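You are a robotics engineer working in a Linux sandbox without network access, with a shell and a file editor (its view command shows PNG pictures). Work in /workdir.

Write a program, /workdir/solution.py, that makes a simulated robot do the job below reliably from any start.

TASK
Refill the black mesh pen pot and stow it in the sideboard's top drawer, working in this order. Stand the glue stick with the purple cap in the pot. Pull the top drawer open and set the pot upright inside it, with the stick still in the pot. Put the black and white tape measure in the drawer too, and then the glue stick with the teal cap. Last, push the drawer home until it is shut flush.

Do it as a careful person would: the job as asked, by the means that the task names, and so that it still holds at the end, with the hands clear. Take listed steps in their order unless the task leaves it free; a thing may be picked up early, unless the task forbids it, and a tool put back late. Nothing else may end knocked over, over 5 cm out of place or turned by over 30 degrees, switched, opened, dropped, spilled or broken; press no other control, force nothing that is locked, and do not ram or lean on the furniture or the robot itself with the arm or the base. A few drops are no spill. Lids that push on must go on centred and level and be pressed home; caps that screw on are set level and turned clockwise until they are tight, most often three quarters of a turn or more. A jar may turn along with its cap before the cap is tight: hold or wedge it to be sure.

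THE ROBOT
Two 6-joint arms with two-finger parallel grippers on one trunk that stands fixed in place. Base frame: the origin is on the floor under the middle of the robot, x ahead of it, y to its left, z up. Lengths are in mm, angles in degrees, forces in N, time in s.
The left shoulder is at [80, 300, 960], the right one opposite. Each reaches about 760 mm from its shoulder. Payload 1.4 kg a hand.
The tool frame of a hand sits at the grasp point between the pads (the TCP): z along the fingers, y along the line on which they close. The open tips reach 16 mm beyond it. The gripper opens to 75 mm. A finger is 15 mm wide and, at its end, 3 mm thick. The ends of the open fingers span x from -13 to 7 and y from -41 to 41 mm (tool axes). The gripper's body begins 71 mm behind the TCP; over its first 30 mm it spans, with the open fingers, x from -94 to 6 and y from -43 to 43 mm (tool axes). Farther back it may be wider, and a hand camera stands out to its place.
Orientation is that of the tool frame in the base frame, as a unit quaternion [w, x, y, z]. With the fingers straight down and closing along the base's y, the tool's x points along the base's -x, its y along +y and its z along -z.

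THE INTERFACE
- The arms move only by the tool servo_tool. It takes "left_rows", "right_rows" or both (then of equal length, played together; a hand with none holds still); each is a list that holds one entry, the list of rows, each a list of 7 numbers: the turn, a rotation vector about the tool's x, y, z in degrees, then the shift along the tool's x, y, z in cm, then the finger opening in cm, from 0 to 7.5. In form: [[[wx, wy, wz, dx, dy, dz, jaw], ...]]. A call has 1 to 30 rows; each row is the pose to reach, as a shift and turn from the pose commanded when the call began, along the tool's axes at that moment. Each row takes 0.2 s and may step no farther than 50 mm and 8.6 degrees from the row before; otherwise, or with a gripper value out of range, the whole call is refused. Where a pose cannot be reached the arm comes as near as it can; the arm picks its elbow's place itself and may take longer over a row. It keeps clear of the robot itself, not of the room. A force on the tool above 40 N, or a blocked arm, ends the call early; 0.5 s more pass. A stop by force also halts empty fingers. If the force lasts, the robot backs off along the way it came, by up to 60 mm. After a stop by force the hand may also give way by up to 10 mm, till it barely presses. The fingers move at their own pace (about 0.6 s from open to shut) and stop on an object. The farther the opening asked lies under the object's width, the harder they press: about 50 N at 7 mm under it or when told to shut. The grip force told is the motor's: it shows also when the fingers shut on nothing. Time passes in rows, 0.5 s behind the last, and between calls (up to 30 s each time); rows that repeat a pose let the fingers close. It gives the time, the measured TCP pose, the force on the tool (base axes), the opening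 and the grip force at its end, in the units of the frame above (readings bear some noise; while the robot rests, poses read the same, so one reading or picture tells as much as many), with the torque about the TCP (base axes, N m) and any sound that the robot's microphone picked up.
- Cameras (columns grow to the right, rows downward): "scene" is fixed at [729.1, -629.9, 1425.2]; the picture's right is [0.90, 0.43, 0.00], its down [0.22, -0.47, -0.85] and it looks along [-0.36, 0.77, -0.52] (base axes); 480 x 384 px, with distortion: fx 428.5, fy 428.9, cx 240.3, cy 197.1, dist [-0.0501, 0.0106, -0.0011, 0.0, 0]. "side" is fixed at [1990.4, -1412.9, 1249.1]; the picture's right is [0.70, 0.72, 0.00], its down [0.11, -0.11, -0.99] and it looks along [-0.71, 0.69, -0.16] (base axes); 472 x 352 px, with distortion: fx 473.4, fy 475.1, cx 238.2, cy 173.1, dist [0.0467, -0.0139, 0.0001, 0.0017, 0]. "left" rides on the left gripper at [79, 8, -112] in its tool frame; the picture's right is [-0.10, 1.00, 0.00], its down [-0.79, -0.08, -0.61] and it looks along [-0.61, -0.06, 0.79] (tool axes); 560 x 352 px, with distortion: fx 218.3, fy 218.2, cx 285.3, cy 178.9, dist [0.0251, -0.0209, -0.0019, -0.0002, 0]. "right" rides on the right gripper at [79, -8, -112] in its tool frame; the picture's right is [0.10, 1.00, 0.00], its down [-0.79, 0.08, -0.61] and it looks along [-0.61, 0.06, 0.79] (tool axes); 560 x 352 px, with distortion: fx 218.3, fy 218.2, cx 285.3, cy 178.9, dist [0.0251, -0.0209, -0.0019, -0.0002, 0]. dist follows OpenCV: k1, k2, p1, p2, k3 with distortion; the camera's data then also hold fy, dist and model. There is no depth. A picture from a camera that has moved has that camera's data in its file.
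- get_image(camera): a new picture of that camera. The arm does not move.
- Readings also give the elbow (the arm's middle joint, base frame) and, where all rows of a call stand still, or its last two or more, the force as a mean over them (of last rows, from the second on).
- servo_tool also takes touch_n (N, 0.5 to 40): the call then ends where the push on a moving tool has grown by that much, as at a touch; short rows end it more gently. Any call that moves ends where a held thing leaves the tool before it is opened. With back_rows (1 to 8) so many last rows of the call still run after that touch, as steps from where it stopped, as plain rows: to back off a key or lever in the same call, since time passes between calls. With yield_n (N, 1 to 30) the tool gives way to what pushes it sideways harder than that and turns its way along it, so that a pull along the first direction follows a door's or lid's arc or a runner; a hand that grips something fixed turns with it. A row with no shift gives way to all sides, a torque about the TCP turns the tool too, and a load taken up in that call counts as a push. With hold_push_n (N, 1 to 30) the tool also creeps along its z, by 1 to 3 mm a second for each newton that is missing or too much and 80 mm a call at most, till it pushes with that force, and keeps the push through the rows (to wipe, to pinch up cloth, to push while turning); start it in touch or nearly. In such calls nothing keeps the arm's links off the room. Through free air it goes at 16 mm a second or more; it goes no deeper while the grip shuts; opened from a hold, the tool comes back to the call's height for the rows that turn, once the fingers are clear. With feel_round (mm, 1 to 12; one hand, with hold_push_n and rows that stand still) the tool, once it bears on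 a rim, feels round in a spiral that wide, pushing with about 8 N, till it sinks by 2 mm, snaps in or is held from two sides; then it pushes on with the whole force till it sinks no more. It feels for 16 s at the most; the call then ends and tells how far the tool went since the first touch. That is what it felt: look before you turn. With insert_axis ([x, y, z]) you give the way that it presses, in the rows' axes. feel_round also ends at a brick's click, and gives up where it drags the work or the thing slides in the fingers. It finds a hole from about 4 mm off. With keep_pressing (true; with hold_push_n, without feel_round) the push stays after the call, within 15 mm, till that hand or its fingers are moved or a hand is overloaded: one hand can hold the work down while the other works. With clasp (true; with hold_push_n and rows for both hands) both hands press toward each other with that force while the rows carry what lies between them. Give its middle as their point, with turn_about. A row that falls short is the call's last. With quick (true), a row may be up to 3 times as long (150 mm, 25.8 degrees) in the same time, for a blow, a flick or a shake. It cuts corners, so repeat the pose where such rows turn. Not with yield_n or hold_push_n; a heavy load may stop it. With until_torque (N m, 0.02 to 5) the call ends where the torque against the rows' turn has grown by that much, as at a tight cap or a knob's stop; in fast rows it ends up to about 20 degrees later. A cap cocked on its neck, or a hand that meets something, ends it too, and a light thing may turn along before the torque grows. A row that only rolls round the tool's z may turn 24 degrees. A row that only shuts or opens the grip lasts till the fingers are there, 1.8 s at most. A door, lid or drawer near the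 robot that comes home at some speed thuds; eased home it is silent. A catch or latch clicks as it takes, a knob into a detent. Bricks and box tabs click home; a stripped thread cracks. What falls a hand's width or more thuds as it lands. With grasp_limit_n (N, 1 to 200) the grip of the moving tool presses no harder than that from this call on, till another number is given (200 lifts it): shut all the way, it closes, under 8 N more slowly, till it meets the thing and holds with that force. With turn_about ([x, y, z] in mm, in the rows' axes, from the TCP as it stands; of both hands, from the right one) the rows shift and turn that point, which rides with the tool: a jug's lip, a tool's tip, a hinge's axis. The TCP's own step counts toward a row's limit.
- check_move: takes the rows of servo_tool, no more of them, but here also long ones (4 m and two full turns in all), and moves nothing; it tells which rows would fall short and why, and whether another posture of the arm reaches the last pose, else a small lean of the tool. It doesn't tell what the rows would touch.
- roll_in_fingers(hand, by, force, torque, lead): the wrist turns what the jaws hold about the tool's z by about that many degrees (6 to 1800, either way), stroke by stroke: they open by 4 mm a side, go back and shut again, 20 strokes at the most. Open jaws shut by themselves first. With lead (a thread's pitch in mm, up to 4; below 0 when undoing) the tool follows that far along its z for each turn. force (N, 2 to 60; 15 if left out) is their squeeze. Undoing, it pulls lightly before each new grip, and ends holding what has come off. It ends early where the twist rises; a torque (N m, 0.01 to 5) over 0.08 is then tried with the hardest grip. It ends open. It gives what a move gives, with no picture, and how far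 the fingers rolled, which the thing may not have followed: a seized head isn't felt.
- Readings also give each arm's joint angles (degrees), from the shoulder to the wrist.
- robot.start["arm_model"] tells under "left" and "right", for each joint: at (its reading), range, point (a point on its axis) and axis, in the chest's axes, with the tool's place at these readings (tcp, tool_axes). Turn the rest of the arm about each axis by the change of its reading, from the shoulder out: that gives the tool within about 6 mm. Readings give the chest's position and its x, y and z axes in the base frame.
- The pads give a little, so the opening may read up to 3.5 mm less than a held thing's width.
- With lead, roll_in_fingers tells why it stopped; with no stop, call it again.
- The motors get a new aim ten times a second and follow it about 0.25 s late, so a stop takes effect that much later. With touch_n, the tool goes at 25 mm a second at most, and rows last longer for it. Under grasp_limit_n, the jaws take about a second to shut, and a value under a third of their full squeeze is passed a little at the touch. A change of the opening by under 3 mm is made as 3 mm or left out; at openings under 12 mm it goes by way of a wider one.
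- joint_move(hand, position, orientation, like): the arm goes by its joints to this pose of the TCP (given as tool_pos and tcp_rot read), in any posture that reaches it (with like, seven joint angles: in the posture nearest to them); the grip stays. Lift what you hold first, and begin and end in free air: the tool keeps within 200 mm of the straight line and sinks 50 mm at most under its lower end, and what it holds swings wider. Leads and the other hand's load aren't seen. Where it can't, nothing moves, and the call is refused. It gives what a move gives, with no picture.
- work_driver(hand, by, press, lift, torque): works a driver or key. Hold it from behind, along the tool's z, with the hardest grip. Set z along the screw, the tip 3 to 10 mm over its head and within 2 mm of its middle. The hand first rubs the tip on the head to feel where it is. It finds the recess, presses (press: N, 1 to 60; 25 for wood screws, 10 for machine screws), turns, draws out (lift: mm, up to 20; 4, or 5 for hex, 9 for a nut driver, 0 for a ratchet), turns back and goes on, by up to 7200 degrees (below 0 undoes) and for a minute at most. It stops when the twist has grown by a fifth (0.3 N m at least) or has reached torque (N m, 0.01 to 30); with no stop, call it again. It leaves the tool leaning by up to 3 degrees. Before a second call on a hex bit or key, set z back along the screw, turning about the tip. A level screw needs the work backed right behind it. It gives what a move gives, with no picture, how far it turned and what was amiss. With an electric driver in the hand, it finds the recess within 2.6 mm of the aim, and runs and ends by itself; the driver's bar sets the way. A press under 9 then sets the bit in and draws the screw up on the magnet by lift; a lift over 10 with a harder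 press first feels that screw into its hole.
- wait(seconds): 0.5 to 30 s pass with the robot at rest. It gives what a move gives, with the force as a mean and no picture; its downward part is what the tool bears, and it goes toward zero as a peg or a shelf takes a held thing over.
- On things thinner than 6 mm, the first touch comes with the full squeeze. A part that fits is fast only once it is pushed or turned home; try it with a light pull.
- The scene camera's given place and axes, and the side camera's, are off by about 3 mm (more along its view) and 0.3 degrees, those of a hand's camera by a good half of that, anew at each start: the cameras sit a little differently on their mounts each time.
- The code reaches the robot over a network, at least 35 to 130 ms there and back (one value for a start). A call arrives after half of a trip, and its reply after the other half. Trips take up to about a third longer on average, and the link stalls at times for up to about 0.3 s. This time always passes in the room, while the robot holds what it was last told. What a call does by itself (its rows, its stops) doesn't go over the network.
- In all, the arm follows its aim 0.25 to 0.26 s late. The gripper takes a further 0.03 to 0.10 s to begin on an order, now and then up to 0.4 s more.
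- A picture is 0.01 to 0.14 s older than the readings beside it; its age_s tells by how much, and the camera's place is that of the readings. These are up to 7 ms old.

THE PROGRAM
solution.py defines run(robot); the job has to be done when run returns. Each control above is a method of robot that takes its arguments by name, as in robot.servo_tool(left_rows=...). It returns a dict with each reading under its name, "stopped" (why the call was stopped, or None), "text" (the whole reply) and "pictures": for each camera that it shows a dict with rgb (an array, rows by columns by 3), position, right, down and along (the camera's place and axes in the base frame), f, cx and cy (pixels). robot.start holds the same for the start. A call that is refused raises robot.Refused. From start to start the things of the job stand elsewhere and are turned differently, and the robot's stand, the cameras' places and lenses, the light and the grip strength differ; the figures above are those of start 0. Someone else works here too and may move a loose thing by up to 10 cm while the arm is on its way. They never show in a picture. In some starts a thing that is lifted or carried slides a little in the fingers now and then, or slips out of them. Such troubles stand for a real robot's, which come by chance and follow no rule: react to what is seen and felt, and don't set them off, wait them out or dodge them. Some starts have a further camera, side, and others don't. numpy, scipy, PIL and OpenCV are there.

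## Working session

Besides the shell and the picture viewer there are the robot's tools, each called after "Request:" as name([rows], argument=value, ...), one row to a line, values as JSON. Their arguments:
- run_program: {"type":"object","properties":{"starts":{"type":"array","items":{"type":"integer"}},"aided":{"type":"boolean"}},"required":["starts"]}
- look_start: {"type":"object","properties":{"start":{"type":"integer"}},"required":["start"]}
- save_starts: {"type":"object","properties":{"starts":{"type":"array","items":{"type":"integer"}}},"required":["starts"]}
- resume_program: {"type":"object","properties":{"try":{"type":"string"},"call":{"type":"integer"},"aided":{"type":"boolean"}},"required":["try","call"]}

Start 0 reads:
clock: 0.0
left_tool_pos: [397.0, 300.8, 884.2]
left_tcp_rot: [0.0, 0.0, 1.0, -0.002]
left_ft_force: [-0.2, 0.1, 0.1]
left_ft_torque: [-0.02, -0.02, -0.03]
left_grip_width: 75.0
left_grasp_force: 0.0
left_joint angles: [-0.3, 26.8, 0.0, 93.4, 59.8, 89.7, -0.3]
left_elbow: [198.8, 301.0, 1196.1]
right_tool_pos: [397.8, -299.5, 884.2]
right_tcp_rot: [0.002, -0.003, 1.0, 0.004]
right_ft_force: [0.2, -0.6, 0.2]
right_ft_torque: [-0.01, 0.03, 0.01]
right_grip_width: 75.0
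right_grasp_force: 0.0
right_joint angles: [-0.1, 26.8, 0.0, 93.3, 59.7, 89.6, -0.4]
right_elbow: [198.9, -299.9, 1196.0]
chest position: [0.0, -0.0, 959.9]
chest axes: [[1.0, 0.0, 0.0], [0.0, 1.0, 0.0], [0.0, 0.0, 1.0]]
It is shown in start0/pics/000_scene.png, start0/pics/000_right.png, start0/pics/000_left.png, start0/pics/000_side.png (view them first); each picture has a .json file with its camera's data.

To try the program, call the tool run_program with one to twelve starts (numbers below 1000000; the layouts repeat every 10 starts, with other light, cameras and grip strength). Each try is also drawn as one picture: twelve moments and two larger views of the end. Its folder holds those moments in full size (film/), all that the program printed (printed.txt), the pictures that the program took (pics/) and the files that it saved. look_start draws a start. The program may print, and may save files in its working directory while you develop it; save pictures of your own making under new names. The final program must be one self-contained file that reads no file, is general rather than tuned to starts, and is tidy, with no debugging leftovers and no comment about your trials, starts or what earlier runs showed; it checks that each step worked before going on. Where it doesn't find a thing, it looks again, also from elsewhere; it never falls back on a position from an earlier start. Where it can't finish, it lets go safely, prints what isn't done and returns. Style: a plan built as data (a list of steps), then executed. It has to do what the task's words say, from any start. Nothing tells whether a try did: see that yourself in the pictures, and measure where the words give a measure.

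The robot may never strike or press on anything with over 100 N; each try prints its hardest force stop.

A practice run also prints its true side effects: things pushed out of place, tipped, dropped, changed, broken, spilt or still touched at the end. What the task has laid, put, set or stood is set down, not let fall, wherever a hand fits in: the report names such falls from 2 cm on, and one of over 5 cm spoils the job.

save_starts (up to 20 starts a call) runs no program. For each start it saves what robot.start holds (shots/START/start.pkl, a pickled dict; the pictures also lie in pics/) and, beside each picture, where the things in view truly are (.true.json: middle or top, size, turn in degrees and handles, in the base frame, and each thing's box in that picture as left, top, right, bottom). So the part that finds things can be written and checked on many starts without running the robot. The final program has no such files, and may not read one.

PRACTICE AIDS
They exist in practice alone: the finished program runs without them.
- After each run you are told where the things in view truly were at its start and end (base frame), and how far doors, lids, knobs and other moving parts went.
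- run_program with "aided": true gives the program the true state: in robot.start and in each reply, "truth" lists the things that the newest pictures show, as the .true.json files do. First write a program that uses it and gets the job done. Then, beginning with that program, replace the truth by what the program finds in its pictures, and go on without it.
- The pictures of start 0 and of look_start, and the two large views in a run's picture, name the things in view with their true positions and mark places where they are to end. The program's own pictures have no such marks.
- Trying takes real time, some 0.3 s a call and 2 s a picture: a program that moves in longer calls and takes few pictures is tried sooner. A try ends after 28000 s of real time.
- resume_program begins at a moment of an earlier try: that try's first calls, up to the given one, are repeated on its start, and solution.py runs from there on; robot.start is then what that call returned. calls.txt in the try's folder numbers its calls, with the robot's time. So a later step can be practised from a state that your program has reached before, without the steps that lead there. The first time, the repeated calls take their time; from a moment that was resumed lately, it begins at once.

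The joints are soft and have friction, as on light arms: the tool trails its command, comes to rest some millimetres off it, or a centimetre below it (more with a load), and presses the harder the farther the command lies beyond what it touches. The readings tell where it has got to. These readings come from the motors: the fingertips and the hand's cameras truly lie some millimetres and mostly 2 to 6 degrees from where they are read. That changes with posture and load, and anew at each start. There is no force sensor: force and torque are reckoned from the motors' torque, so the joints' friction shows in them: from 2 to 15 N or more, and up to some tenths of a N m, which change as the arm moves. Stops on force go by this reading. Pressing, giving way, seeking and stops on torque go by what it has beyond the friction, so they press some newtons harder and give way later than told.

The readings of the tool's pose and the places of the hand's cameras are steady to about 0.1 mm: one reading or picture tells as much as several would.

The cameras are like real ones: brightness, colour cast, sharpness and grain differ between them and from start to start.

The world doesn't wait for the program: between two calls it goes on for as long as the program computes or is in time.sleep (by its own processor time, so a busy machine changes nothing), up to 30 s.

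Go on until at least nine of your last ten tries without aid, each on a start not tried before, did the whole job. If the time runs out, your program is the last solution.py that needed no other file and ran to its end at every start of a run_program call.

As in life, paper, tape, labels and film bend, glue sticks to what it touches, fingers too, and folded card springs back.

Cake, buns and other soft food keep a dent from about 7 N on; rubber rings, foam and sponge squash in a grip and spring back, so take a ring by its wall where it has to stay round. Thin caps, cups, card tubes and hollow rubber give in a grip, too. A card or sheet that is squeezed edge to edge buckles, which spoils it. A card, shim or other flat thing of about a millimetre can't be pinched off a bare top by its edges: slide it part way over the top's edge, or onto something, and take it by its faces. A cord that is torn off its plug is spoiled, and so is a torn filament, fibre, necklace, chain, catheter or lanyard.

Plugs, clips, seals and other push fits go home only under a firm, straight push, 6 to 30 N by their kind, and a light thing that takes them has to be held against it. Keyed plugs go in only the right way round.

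```bash
cd /workdir; ls -laR . | head -50; for f in start0/pics/*.json; do echo $f; cat $f; echo; done; nproc; free -g; python3 -V; pip list 2>/dev/null
```

```text
.:
total 16
drwxr-xr-x  4 agent agent 4096 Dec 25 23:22 .
drwxr-xr-x 22 root  root  4096 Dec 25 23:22 ..
drwxr-xr-x  2 agent agent 4096 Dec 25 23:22 pics
drwxr-xr-x  3 agent agent 4096 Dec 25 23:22 start0

./pics:
total 8
drwxr-xr-x 2 agent agent 4096 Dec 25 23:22 .
drwxr-xr-x 4 agent agent 4096 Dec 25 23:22 ..

./start0:
total 12
drwxr-xr-x 3 agent agent 4096 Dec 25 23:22 .
drwxr-xr-x 4 agent agent 4096 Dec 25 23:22 ..
drwxr-xr-x 2 agent agent 4096 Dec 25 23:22 pics

./start0/pics:
total 1076
drwxr-xr-x 2 agent agent   4096 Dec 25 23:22 .
drwxr-xr-x 3 agent agent   4096 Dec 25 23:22 ..
-rw-r--r-- 1 agent agent    276 Jan  1  1970 000_left.json
-rw-r--r-- 1 agent agent 301256 Jan  1  1970 000_left.png
-rw-r--r-- 1 agent agent    275 Jan  1  1970 000_right.json
-rw-r--r-- 1 agent agent 258827 Jan  1  1970 000_right.png
-rw-r--r-- 1 agent agent    271 Jan  1  1970 000_scene.json
-rw-r--r-- 1 agent agent 271044 Jan  1  1970 000_scene.png
-rw-r--r-- 1 agent agent    276 Jan  1  1970 000_side.json
-rw-r--r-- 1 agent agent 237086 Jan  1  1970 000_side.png
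start0/pics/000_left.json
{"position": [318.4, 309.1, 995.7], "right": [0.0987, 0.9951, -0.0062], "down": [0.7866, -0.0742, 0.613], "along": [0.6095, -0.0653, -0.7901], "f": 218.3, "cx": 285.3, "cy": 178.9, "fy": 218.2, "dist": [0.0251, -0.0209, -0.0019, -0.0002, 0], "model": "radial", "age_s": 0.046}
start0/pics/000_right.json
{"position": [320.0, -308.4, 997.2], "right": [-0.1018, 0.9947, 0.0067], "down": [0.7846, 0.0762, 0.6154], "along": [0.6117, 0.0679, -0.7882], "f": 218.3, "cx": 285.3, "cy": 178.9, "fy": 218.2, "dist": [0.0251, -0.0209, -0.0019, -0.0002, 0], "model": "radial", "age_s": 0.03}
start0/pics/000_scene.json
{"position": [729.1, -629.9, 1425.2], "right": [0.9037, 0.4281, 0.0], "down": [0.224, -0.4728, -0.8522], "along": [-0.3649, 0.7702, -0.5232], "f": 428.5, "cx": 240.3, "cy": 197.1, "fy": 428.9, "dist": [-0.0501, 0.0106, -0.0011, 0.0, 0], "model": "radial", "age_s": 0.032}
start0/pics/000_side.json
{"position": [1990.4, -1412.9, 1249.1], "right": [0.6961, 0.7179, 0.0], "down": [0.1136, -0.1102, -0.9874], "along": [-0.7089, 0.6874, -0.1583], "f": 473.4, "cx": 238.2, "cy": 173.1, "fy": 475.1, "dist": [0.0467, -0.0139, 0.0001, 0.0017, 0], "model": "radial", "age_s": 0.054}
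2
               total        used        free      shared  buff/cache   available
Mem:               3           0           3           0           0           3
Swap:              0           0           0
Python 3.13.15
```

View /workdir/start0/pics/000_scene.png

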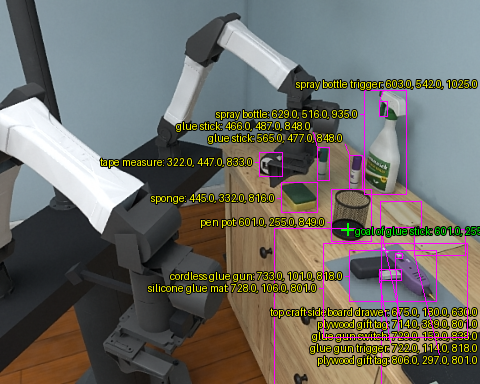

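View /workdir/start0/pics/000_right.png

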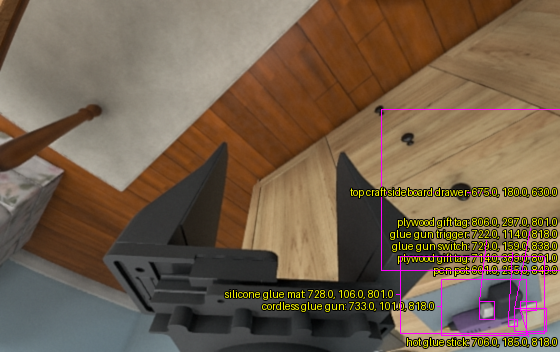

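View /workdir/start0/pics/000_left.png

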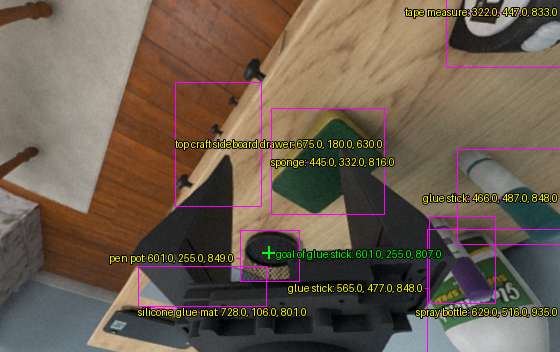

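View /workdir/start0/pics/000_side.png

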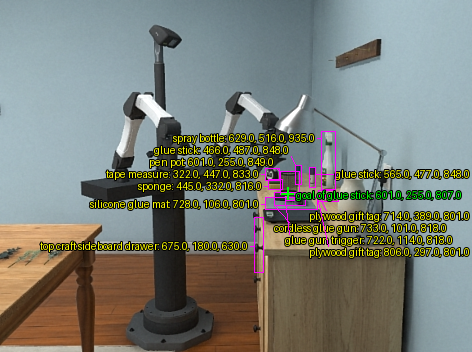

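Request:
save_starts(starts=[0,1,2,3,4,5,6,7,8,9,10,11,12,13,14,15,16,17,18,19])

```text
shots/0: start.pkl, pics/000_scene.true.json, pics/000_right.true.json, pics/000_left.true.json, pics/000_side.true.json
shots/1: start.pkl, pics/000_scene.true.json, pics/000_right.true.json, pics/000_left.true.json, pics/000_side.true.json
shots/2: start.pkl, pics/000_scene.true.json, pics/000_right.true.json, pics/000_left.true.json, pics/000_side.true.json
shots/3: start.pkl, pics/000_scene.true.json, pics/000_right.true.json, pics/000_left.true.json, pics/000_side.true.json
shots/4: start.pkl, pics/000_scene.true.json, pics/000_right.true.json, pics/000_left.true.json, pics/000_side.true.json
shots/5: start.pkl, pics/000_scene.true.json, pics/000_right.true.json, pics/000_left.true.json, pics/000_side.true.json
shots/6: start.pkl, pics/000_scene.true.json, pics/000_right.true.json, pics/000_left.true.json, pics/000_side.true.json
shots/7: start.pkl, pics/000_scene.true.json, pics/000_right.true.json, pics/000_left.true.json, pics/000_side.true.json
shots/8: start.pkl, pics/000_scene.true.json, pics/000_right.true.json, pics/000_left.true.json, pics/000_side.true.json
shots/9: start.pkl, pics/000_scene.true.json, pics/000_right.true.json, pics/000_left.true.json, pics/000_side.true.json
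shots/10: start.pkl, pics/000_scene.true.json, pics/000_right.true.json, pics/000_left.true.json, pics/000_side.true.json
start 11: the simulator could not run this start; take another
shots/12: start.pkl, pics/000_scene.true.json, pics/000_right.true.json, pics/000_left.true.json, pics/000_side.true.json
shots/13: start.pkl, pics/000_scene.true.json, pics/000_right.true.json, pics/000_left.true.json, pics/000_side.true.json
shots/14: start.pkl, pics/000_scene.true.json, pics/000_right.true.json, pics/000_left.true.json, pics/000_side.true.json
shots/15: start.pkl, pics/000_scene.true.json, pics/000_right.true.json, pics/000_left.true.json, pics/000_side.true.json
shots/16: start.pkl, pics/000_scene.true.json, pics/000_right.true.json, pics/000_left.true.json, pics/000_side.true.json
shots/17: start.pkl, pics/000_scene.true.json, pics/000_right.true.json, pics/000_left.true.json, pics/000_side.true.json
shots/18: start.pkl, pics/000_scene.true.json, pics/000_right.true.json, pics/000_left.true.json, pics/000_side.true.json
shots/19: start.pkl, pics/000_scene.true.json, pics/000_right.true.json, pics/000_left.true.json, pics/000_side.true.json
```

```bash
cd /workdir; python3 -c "
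import numpy, scipy, cv2, PIL
print(numpy.__version__, scipy.__version__, cv2.__version__, PIL.__version__)"; python3 -c "import matplotlib; print(matplotlib.__version__)"; python3 -c "import torch"; python3 -c "import sklearn"; which gcc g++ cc
```

```text
2.3.5 1.16.1 4.12.0 12.3.0Traceback (most recent call last):
  File "<string>", line 1, in <module>
    import matplotlib; print(matplotlib.__version__)
    ^^^^^^^^^^^^^^^^^
ModuleNotFoundError: No module named 'matplotlib'
Traceback (most recent call last):
  File "<string>", line 1, in <module>
    import torch
ModuleNotFoundError: No module named 'torch'
Traceback (most recent call last):
  File "<string>", line 1, in <module>
    import sklearn
ModuleNotFoundError: No module named 'sklearn'
which: no gcc in (/usr/local/sbin:/usr/local/bin:/usr/sbin:/usr/bin:/sbin:/bin)
which: no g++ in (/usr/local/sbin:/usr/local/bin:/usr/sbin:/usr/bin:/sbin:/bin)
which: no cc in (/usr/local/sbin:/usr/local/bin:/usr/sbin:/usr/bin:/sbin:/bin)
```

```bash
cd /workdir; ls -R shots/0; cat shots/0/pics/000_scene.true.json; echo; python3 -c "
import pickle
s=pickle.load(open('shots/0/start.pkl','rb'))
for k,v in s.items():
    if k=='pictures':
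        for c,p in v.items():
            print(c,{a:(b if a!='rgb' else b.shape) for a,b in p.items()})
    else: print(k,repr(v))
"
```

```text
shots/0:
pics
start.pkl

shots/0/pics:
000_left.json
000_left.png
000_left.true.json
000_right.json
000_right.png
000_right.true.json
000_scene.json
000_scene.png
000_scene.true.json
000_side.json
000_side.png
000_side.true.json
{"time_s": 0.0, "things": [{"name": "glue stick", "centre": [565.0, 477.0, 848.0], "size": [25.0, 24.0, 97.0], "yaw": -44.0, "tilt": 0, "foot_top_z": [800.0, 897.0], "box": [349, 155, 362, 189]}, {"name": "pen pot", "centre": [601.0, 255.0, 849.0], "size": [80.0, 80.0, 98.0], "yaw": 120.0, "tilt": 0, "foot_top_z": [800.0, 898.0], "box": [331, 189, 371, 241]}, {"name": "top craft sideboard drawer", "centre": [675.0, 180.0, 630.0], "handles": [[564.0, 69.0, 660.0]], "moves": "slides", "axis": [-0.71, -0.71, 0.0], "now": 0.0, "shut_open": [0.0, 308.0], "box": [274, 228, 381, 397]}, {"name": "tape measure", "centre": [322.0, 447.0, 833.0], "size": [72.0, 32.0, 67.0], "yaw": -5.0, "tilt": 1, "foot_top_z": [800.0, 867.0], "box": [259, 152, 282, 176]}, {"name": "glue stick", "centre": [466.0, 487.0, 848.0], "size": [25.0, 24.0, 97.0], "yaw": 131.0, "tilt": 0, "foot_top_z": [800.0, 897.0], "box": [317, 147, 329, 180]}, {"name": "sponge", "centre": [445.0, 332.0, 816.0], "corners": [[456.0, 279.0, 829.0], [498.0, 322.0, 803.0], [435.0, 385.0, 803.0], [393.0, 343.0, 803.0]], "top_z": 832.0, "box": [281, 182, 317, 212]}, {"name": "spray bottle", "centre": [629.0, 516.0, 935.0], "size": [111.0, 58.0, 270.0], "yaw": -45.0, "tilt": 0, "foot_top_z": [800.0, 1070.0], "box": [364, 90, 406, 194]}, {"name": "hot glue stick", "centre": [706.0, 185.0, 818.0], "moves": "slides", "axis": [0.71, -0.71, 0.0], "now": 0.0, "shut_open":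 [0.0, 29.0]}, {"name": "plywood gift tag", "centre": [714.0, 389.0, 801.0], "size": [110.0, 64.0, 3.0], "yaw": -49.0, "tilt": 0, "foot_top_z": [800.0, 803.0], "box": [380, 201, 421, 227]}, {"name": "spray bottle trigger", "centre": [603.0, 542.0, 1025.0], "handles": [[599.0, 547.0, 1020.0]], "moves": "turns", "axis": [-0.71, -0.71, 0.0], "pivot": [606.0, 539.0, 1048.0], "now": -0.0, "shut_open": [0.0, 20.0], "box": [379, 101, 387, 116]}, {"name": "glue gun switch", "centre": [729.0, 159.0, 838.0], "moves": "slides", "axis": [0.71, -0.71, 0.0], "now": 0.0, "shut_open": [0.0, 10.0], "box": [395, 253, 402, 258]}, {"name": "cordless glue gun", "centre": [733.0, 101.0, 818.0], "size": [153.0, 123.0, 32.0], "yaw": -45.0, "tilt": 0, "foot_top_z": [802.0, 834.0], "box": [349, 250, 436, 301]}, {"name": "glue gun trigger", "centre": [722.0, 114.0, 818.0], "moves": "slides", "axis": [-0.71, 0.71, 0.0], "now": -0.0, "shut_open": [0.0, 10.0], "box": [379, 269, 401, 280]}, {"name": "silicone glue mat", "centre": [728.0, 106.0, 801.0], "size": [200.0, 220.0, 2.0], "yaw": -135.0, "tilt": 0, "foot_top_z": [800.0, 802.0], "box": [323, 243, 467, 337]}, {"name": "plywood gift tag", "centre": [806.0, 297.0, 801.0], "size": [110.0, 64.0, 3.0], "yaw": -135.0, "tilt": 0, "foot_top_z": [800.0, 803.0], "box": [414, 229, 465, 255]}]}
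stopped None
text 'clock: 0.0\nleft_tool_pos: [397.0, 300.8, 884.2]\nleft_tcp_rot: [0.0, 0.0, 1.0, -0.002]\nleft_ft_force: [-0.2, 0.1, 0.1]\nleft_ft_torque: [-0.02, -0.02, -0.03]\nleft_grip_width: 75.0\nleft_grasp_force: 0.0\nleft_joint angles: [-0.3, 26.8, 0.0, 93.4, 59.8, 89.7, -0.3]\nleft_elbow: [198.8, 301.0, 1196.1]\nright_tool_pos: [397.8, -299.5, 884.2]\nright_tcp_rot: [0.002, -0.003, 1.0, 0.004]\nright_ft_force: [0.2, -0.6, 0.2]\nright_ft_torque: [-0.01, 0.03, 0.01]\nright_grip_width: 75.0\nright_grasp_force: 0.0\nright_joint angles: [-0.1, 26.8, 0.0, 93.3, 59.7, 89.6, -0.4]\nright_elbow: [198.9, -299.9, 1196.0]\nchest position: [0.0, -0.0, 959.9]\nchest axes: [[1.0, 0.0, 0.0], [0.0, 1.0, 0.0], [0.0, 0.0, 1.0]]'
clock 0.0
left_tool_pos [397.0, 300.8, 884.2]
left_tcp_rot [0.0, 0.0, 1.0, -0.002]
left_ft_force [-0.2, 0.1, 0.1]
left_ft_torque [-0.02, -0.02, -0.03]
left_grip_width 75.0
left_grasp_force 0.0
left_joint angles [-0.3, 26.8, 0.0, 93.4, 59.8, 89.7, -0.3]
left_elbow [198.8, 301.0, 1196.1]
right_tool_pos [397.8, -299.5, 884.2]
right_tcp_rot [0.002, -0.003, 1.0, 0.004]
right_ft_force [0.2, -0.6, 0.2]
right_ft_torque [-0.01, 0.03, 0.01]
right_grip_width 75.0
right_grasp_force 0.0
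right_joint angles [-0.1, 26.8, 0.0, 93.3, 59.7, 89.6, -0.4]
right_elbow [198.9, -299.9, 1196.0]
chest position [0.0, -0.0, 959.9]
chest axes [[1.0, 0.0, 0.0], [0.0, 1.0, 0.0], [0.0, 0.0, 1.0]]
scene {'position': array([ 729.1, -629.9, 1425.2]), 'right': array([0.9037, 0.4281, 0.    ]), 'down': array([ 0.224 , -0.4728, -0.8522]), 'along': array([-0.3649,  0.7702, -0.5232]), 'f': 428.5, 'cx': 240.3, 'cy': 197.1, 'fy': 428.9, 'dist': array([-0.0501,  0.0106, -0.0011,  0.    ,  0.    ]), 'model': 'radial', 'age_s': 0.032, 'rgb': (384, 480, 3)}
right {'position': array([ 320. , -308.4,  997.2]), 'right': array([-0.1018,  0.9947,  0.0067]), 'down': array([0.7846, 0.0762, 0.6154]), 'along': array([ 0.6117,  0.0679, -0.7882]), 'f': 218.3, 'cx': 285.3, 'cy': 178.9, 'fy': 218.2, 'dist': array([ 0.0251, -0.0209, -0.0019, -0.0002,  0.    ]), 'model': 'radial', 'age_s': 0.03, 'rgb': (352, 560, 3)}
left {'position': array([318.4, 309.1, 995.7]), 'right': array([ 0.0987,  0.9951, -0.0062]), 'down': array([ 0.7866, -0.0742,  0.613 ]), 'along': array([ 0.6095, -0.0653, -0.7901]), 'f': 218.3, 'cx': 285.3, 'cy': 178.9, 'fy': 218.2, 'dist': array([ 0.0251, -0.0209, -0.0019, -0.0002,  0.    ]), 'model': 'radial', 'age_s': 0.046, 'rgb': (352, 560, 3)}
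side {'position': array([ 1990.4, -1412.9,  1249.1]), 'right': array([0.6961, 0.7179, 0.    ]), 'down': array([ 0.1136, -0.1102, -0.9874]), 'along': array([-0.7089,  0.6874, -0.1583]), 'f': 473.4, 'cx': 238.2, 'cy': 173.1, 'fy': 475.1, 'dist': array([ 0.0467, -0.0139,  0.0001,  0.0017,  0.    ]), 'model': 'radial', 'age_s': 0.054, 'rgb': (352, 472, 3)}
arm_model {'left': {'at': [-0.26, 26.79, 0.0, 93.35, 59.84, 89.65, -0.3], 'range': [[-148.0, 173.0], [-88.0, 118.0], [0.0, 0.0], [2.0, 175.0], [-88.0, 88.0], [2.0, 178.0], [-118.0, 118.0]], 'point': [[60.0, 300.0, -40.9], [80.0, 300.1, 0.0], [80.0, 300.1, 0.0], [199.0, 300.6, 235.7], [441.0, 301.7, 164.5], [480.5, 301.9, 90.5], [441.0, 301.5, 55.2]], 'axis': [[0.0, 0.0, -1.0], [-0.0045, 1.0, 0.0], [0.0, 0.0, 0.0], [-0.0045, 1.0, 0.0], [-0.0045, 1.0, 0.0], [1.0, 0.0045, 0.0003], [-0.0003, 0.006, 1.0]], 'slides': [False, False, False, False, False, False, False], 'tcp': [397.1, 300.7, -75.8], 'tool_axes': [[-1.0, 0.0007, -0.0003], [0.0007, 1.0, -0.006], [0.0003, -0.006, -1.0]]}, 'right': {'at': [-0.08, 26.83, 0.0, 93.28, 59.72, 89.59, -0.35], 'range': [[-148.0, 173.0], [-88.0, 118.0], [0.0, 0.0], [2.0, 175.0], [-88.0, 88.0], [2.0, 178.0], [-118.0, 118.0]], 'point': [[60.0, -300.0, -40.9], [80.0, -300.0, 0.0], [80.0, -300.0, 0.0], [199.1, -300.2, 235.6], [441.2, -300.5, 164.6], [480.9, -300.6, 90.7], [441.5, -300.3, 55.3]], 'axis': [[0.0, 0.0, 1.0], [0.0014, 1.0, 0.0], [0.0, 0.0, 0.0], [0.0014, 1.0, 0.0], [0.0014, 1.0, 0.0], [-1.0, 0.0014, -0.0029], [0.0029, 0.0072, -1.0]], 'slides': [False, False, False, False, False, False, False], 'tcp': [397.9, -299.5, -75.8], 'tool_axes': [[-1.0, -0.0047, -0.0029], [-0.0047, 1.0, 0.0072], [0.0029, 0.0072, -1.0]]}}
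```

```bash
cd /workdir; mkdir -p view; cat > mont.py <<'E'
import sys,cv2,numpy as np
def mont(files,out,cols,scale=1.0,labels=None):
    ims=[cv2.imread(f) if isinstance(f,str) else f for f in files]
    h=max(i.shape[0] for i in ims); w=max(i.shape[1] for i in ims)
    rows=(len(ims)+cols-1)//cols
    M=np.zeros((rows*h,cols*w,3),np.uint8)
    for k,i in enumerate(ims):
        i=i.copy()
        lab=labels[k] if labels else (files[k][-30:] if isinstance(files[k],str) else str(k))
        cv2.putText(i,lab,(3,12),0,0.4,(0,255,255),1)
        M[(k//cols)*h:(k//cols)*h+i.shape[0],(k%cols)*w:(k%cols)*w+i.shape[1]]=i
    if scale!=1: M=cv2.resize(M,None,fx=scale,fy=scale,interpolation=cv2.INTER_CUBIC if scale>1 else cv2.INTER_AREA)
    cv2.imwrite(out,M)
if __name__=='__main__':
    mont(sys.argv[4:],sys.argv[1],int(sys.argv[2]),float(sys.argv[3]))
E
python3 mont.py view/a.png 4 1 shots/{0,1,2,3,4,5,6,7,8,9,10,12}/pics/000_scene.png
```

```text
(no output)
```

View /workdir/view/a.png

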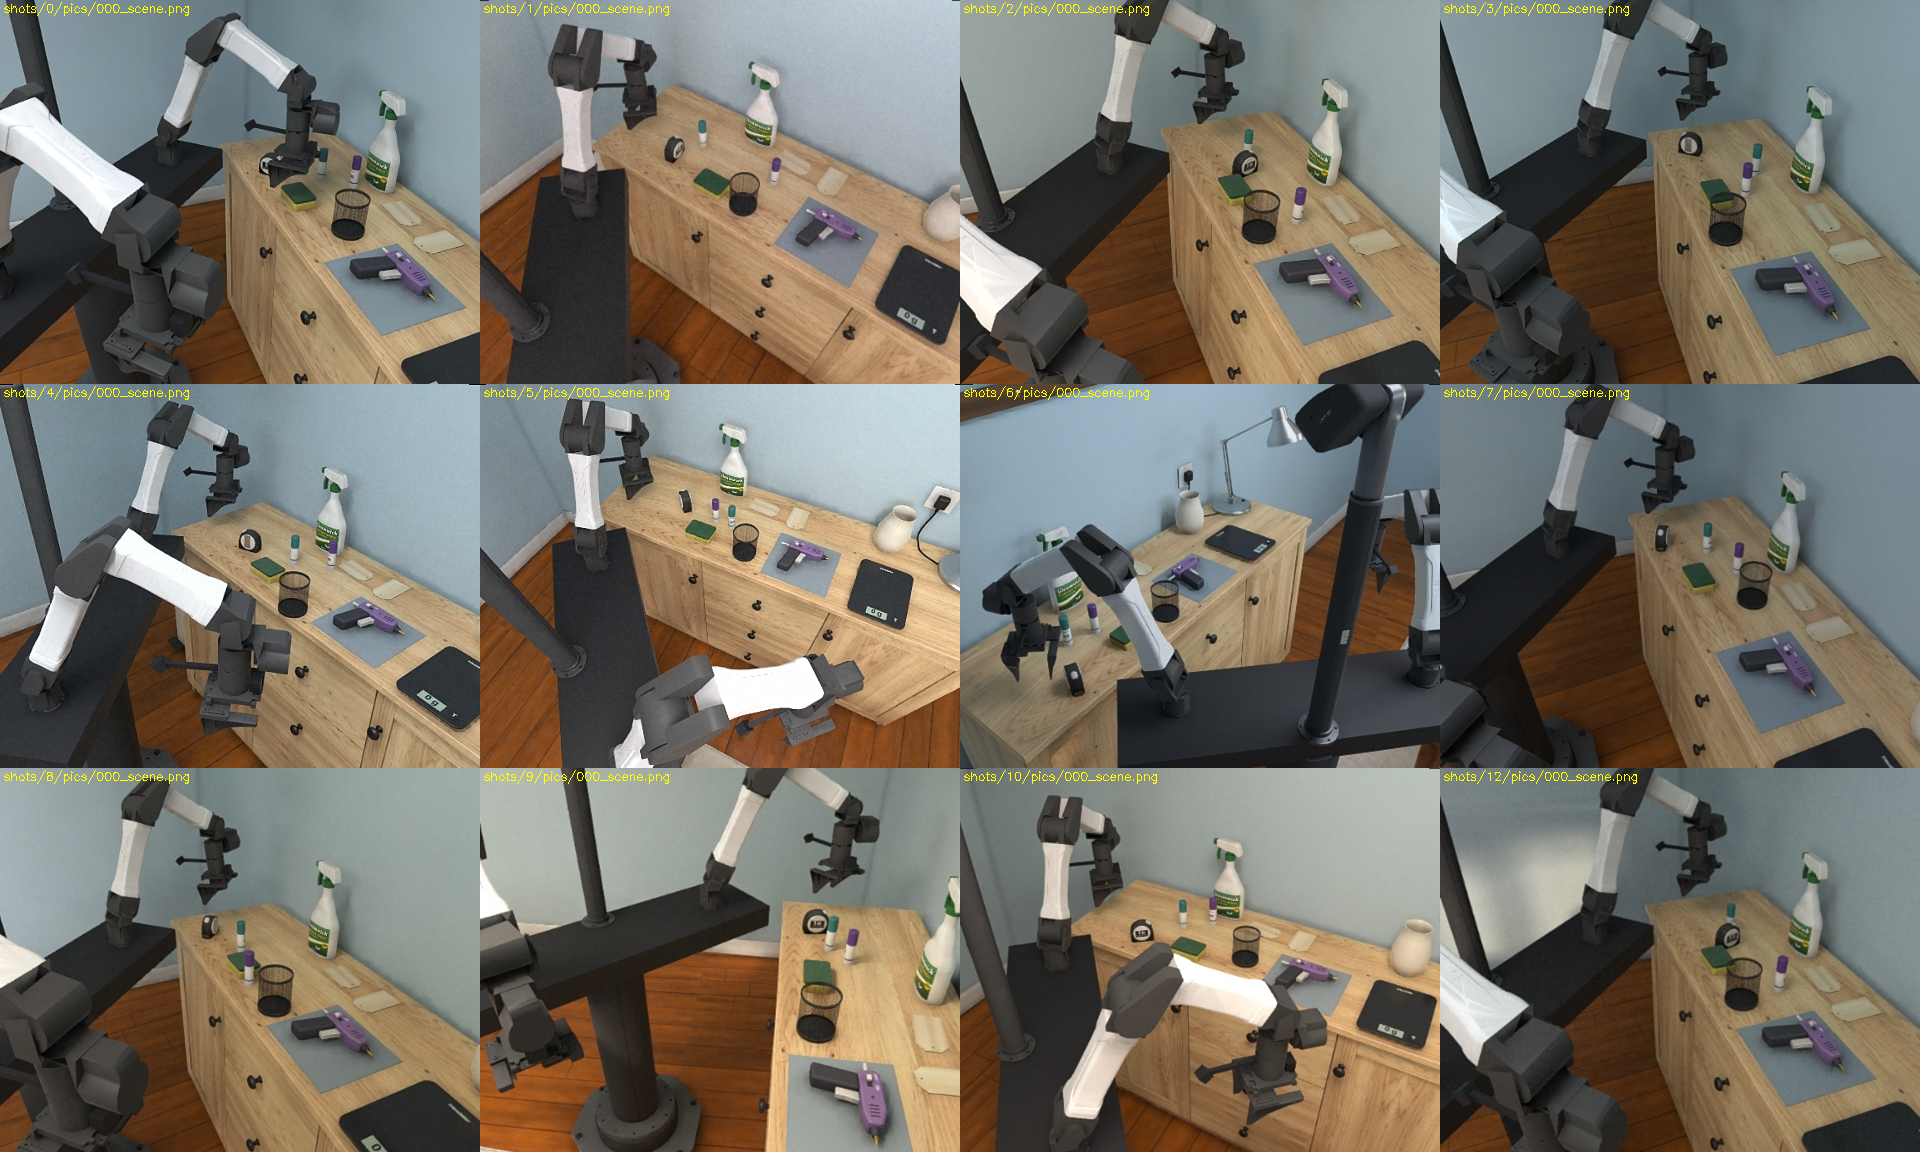

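```bash
cd /workdir; cat > tab.py <<'E'
import pickle,json,glob,os,numpy as np
for s in sorted(int(x) for x in os.listdir('shots')):
    d=f'shots/{s}'
    if not os.path.exists(d+'/start.pkl'): continue
    st=pickle.load(open(d+'/start.pkl','rb'))
    T={}
    for f in glob.glob(d+'/pics/*.true.json'):
        for t in json.load(open(f))['things']:
            T[(t['name'],tuple(t['centre']))]=t
    print('---',s,'L',st['left_tool_pos'],'R',st['right_tool_pos'],'chest',st['chest position'],'scene',st['scene']['position'],st['scene']['rgb'].shape,st['left']['rgb'].shape,st['left']['f'],'side' in st)
    for (n,c),t in sorted(T.items()):
        if n in('glue stick','pen pot','tape measure','spray bottle','sponge'): print('   ',n,c,t.get('size'),t.get('yaw'),t.get('tilt'),t.get('foot_top_z'))
        if 'drawer' in n or 'door' in n: print('   ',n,c,t['handles'],t['axis'],t['shut_open'])
E
python3 tab.py; python3 mont.py view/a.png 3 1 shots/{0,1,2,3,4,5,6,7,8,9,10,12}/pics/000_left.png;  python3 mont.py view/b.png 3 1 shots/{0,1,2,3,4,5,6,7,8,9,10,12}/pics/000_right.png
```

```text
Traceback (most recent call last):
  File "/workdir/tab.py", line 10, in <module>
    print('---',s,'L',st['left_tool_pos'],'R',st['right_tool_pos'],'chest',st['chest position'],'scene',st['scene']['position'],st['scene']['rgb'].shape,st['left']['rgb'].shape,st['left']['f'],'side' in st)
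                                                                                                        ~~^^^^^^^^^
KeyError: 'scene'
```

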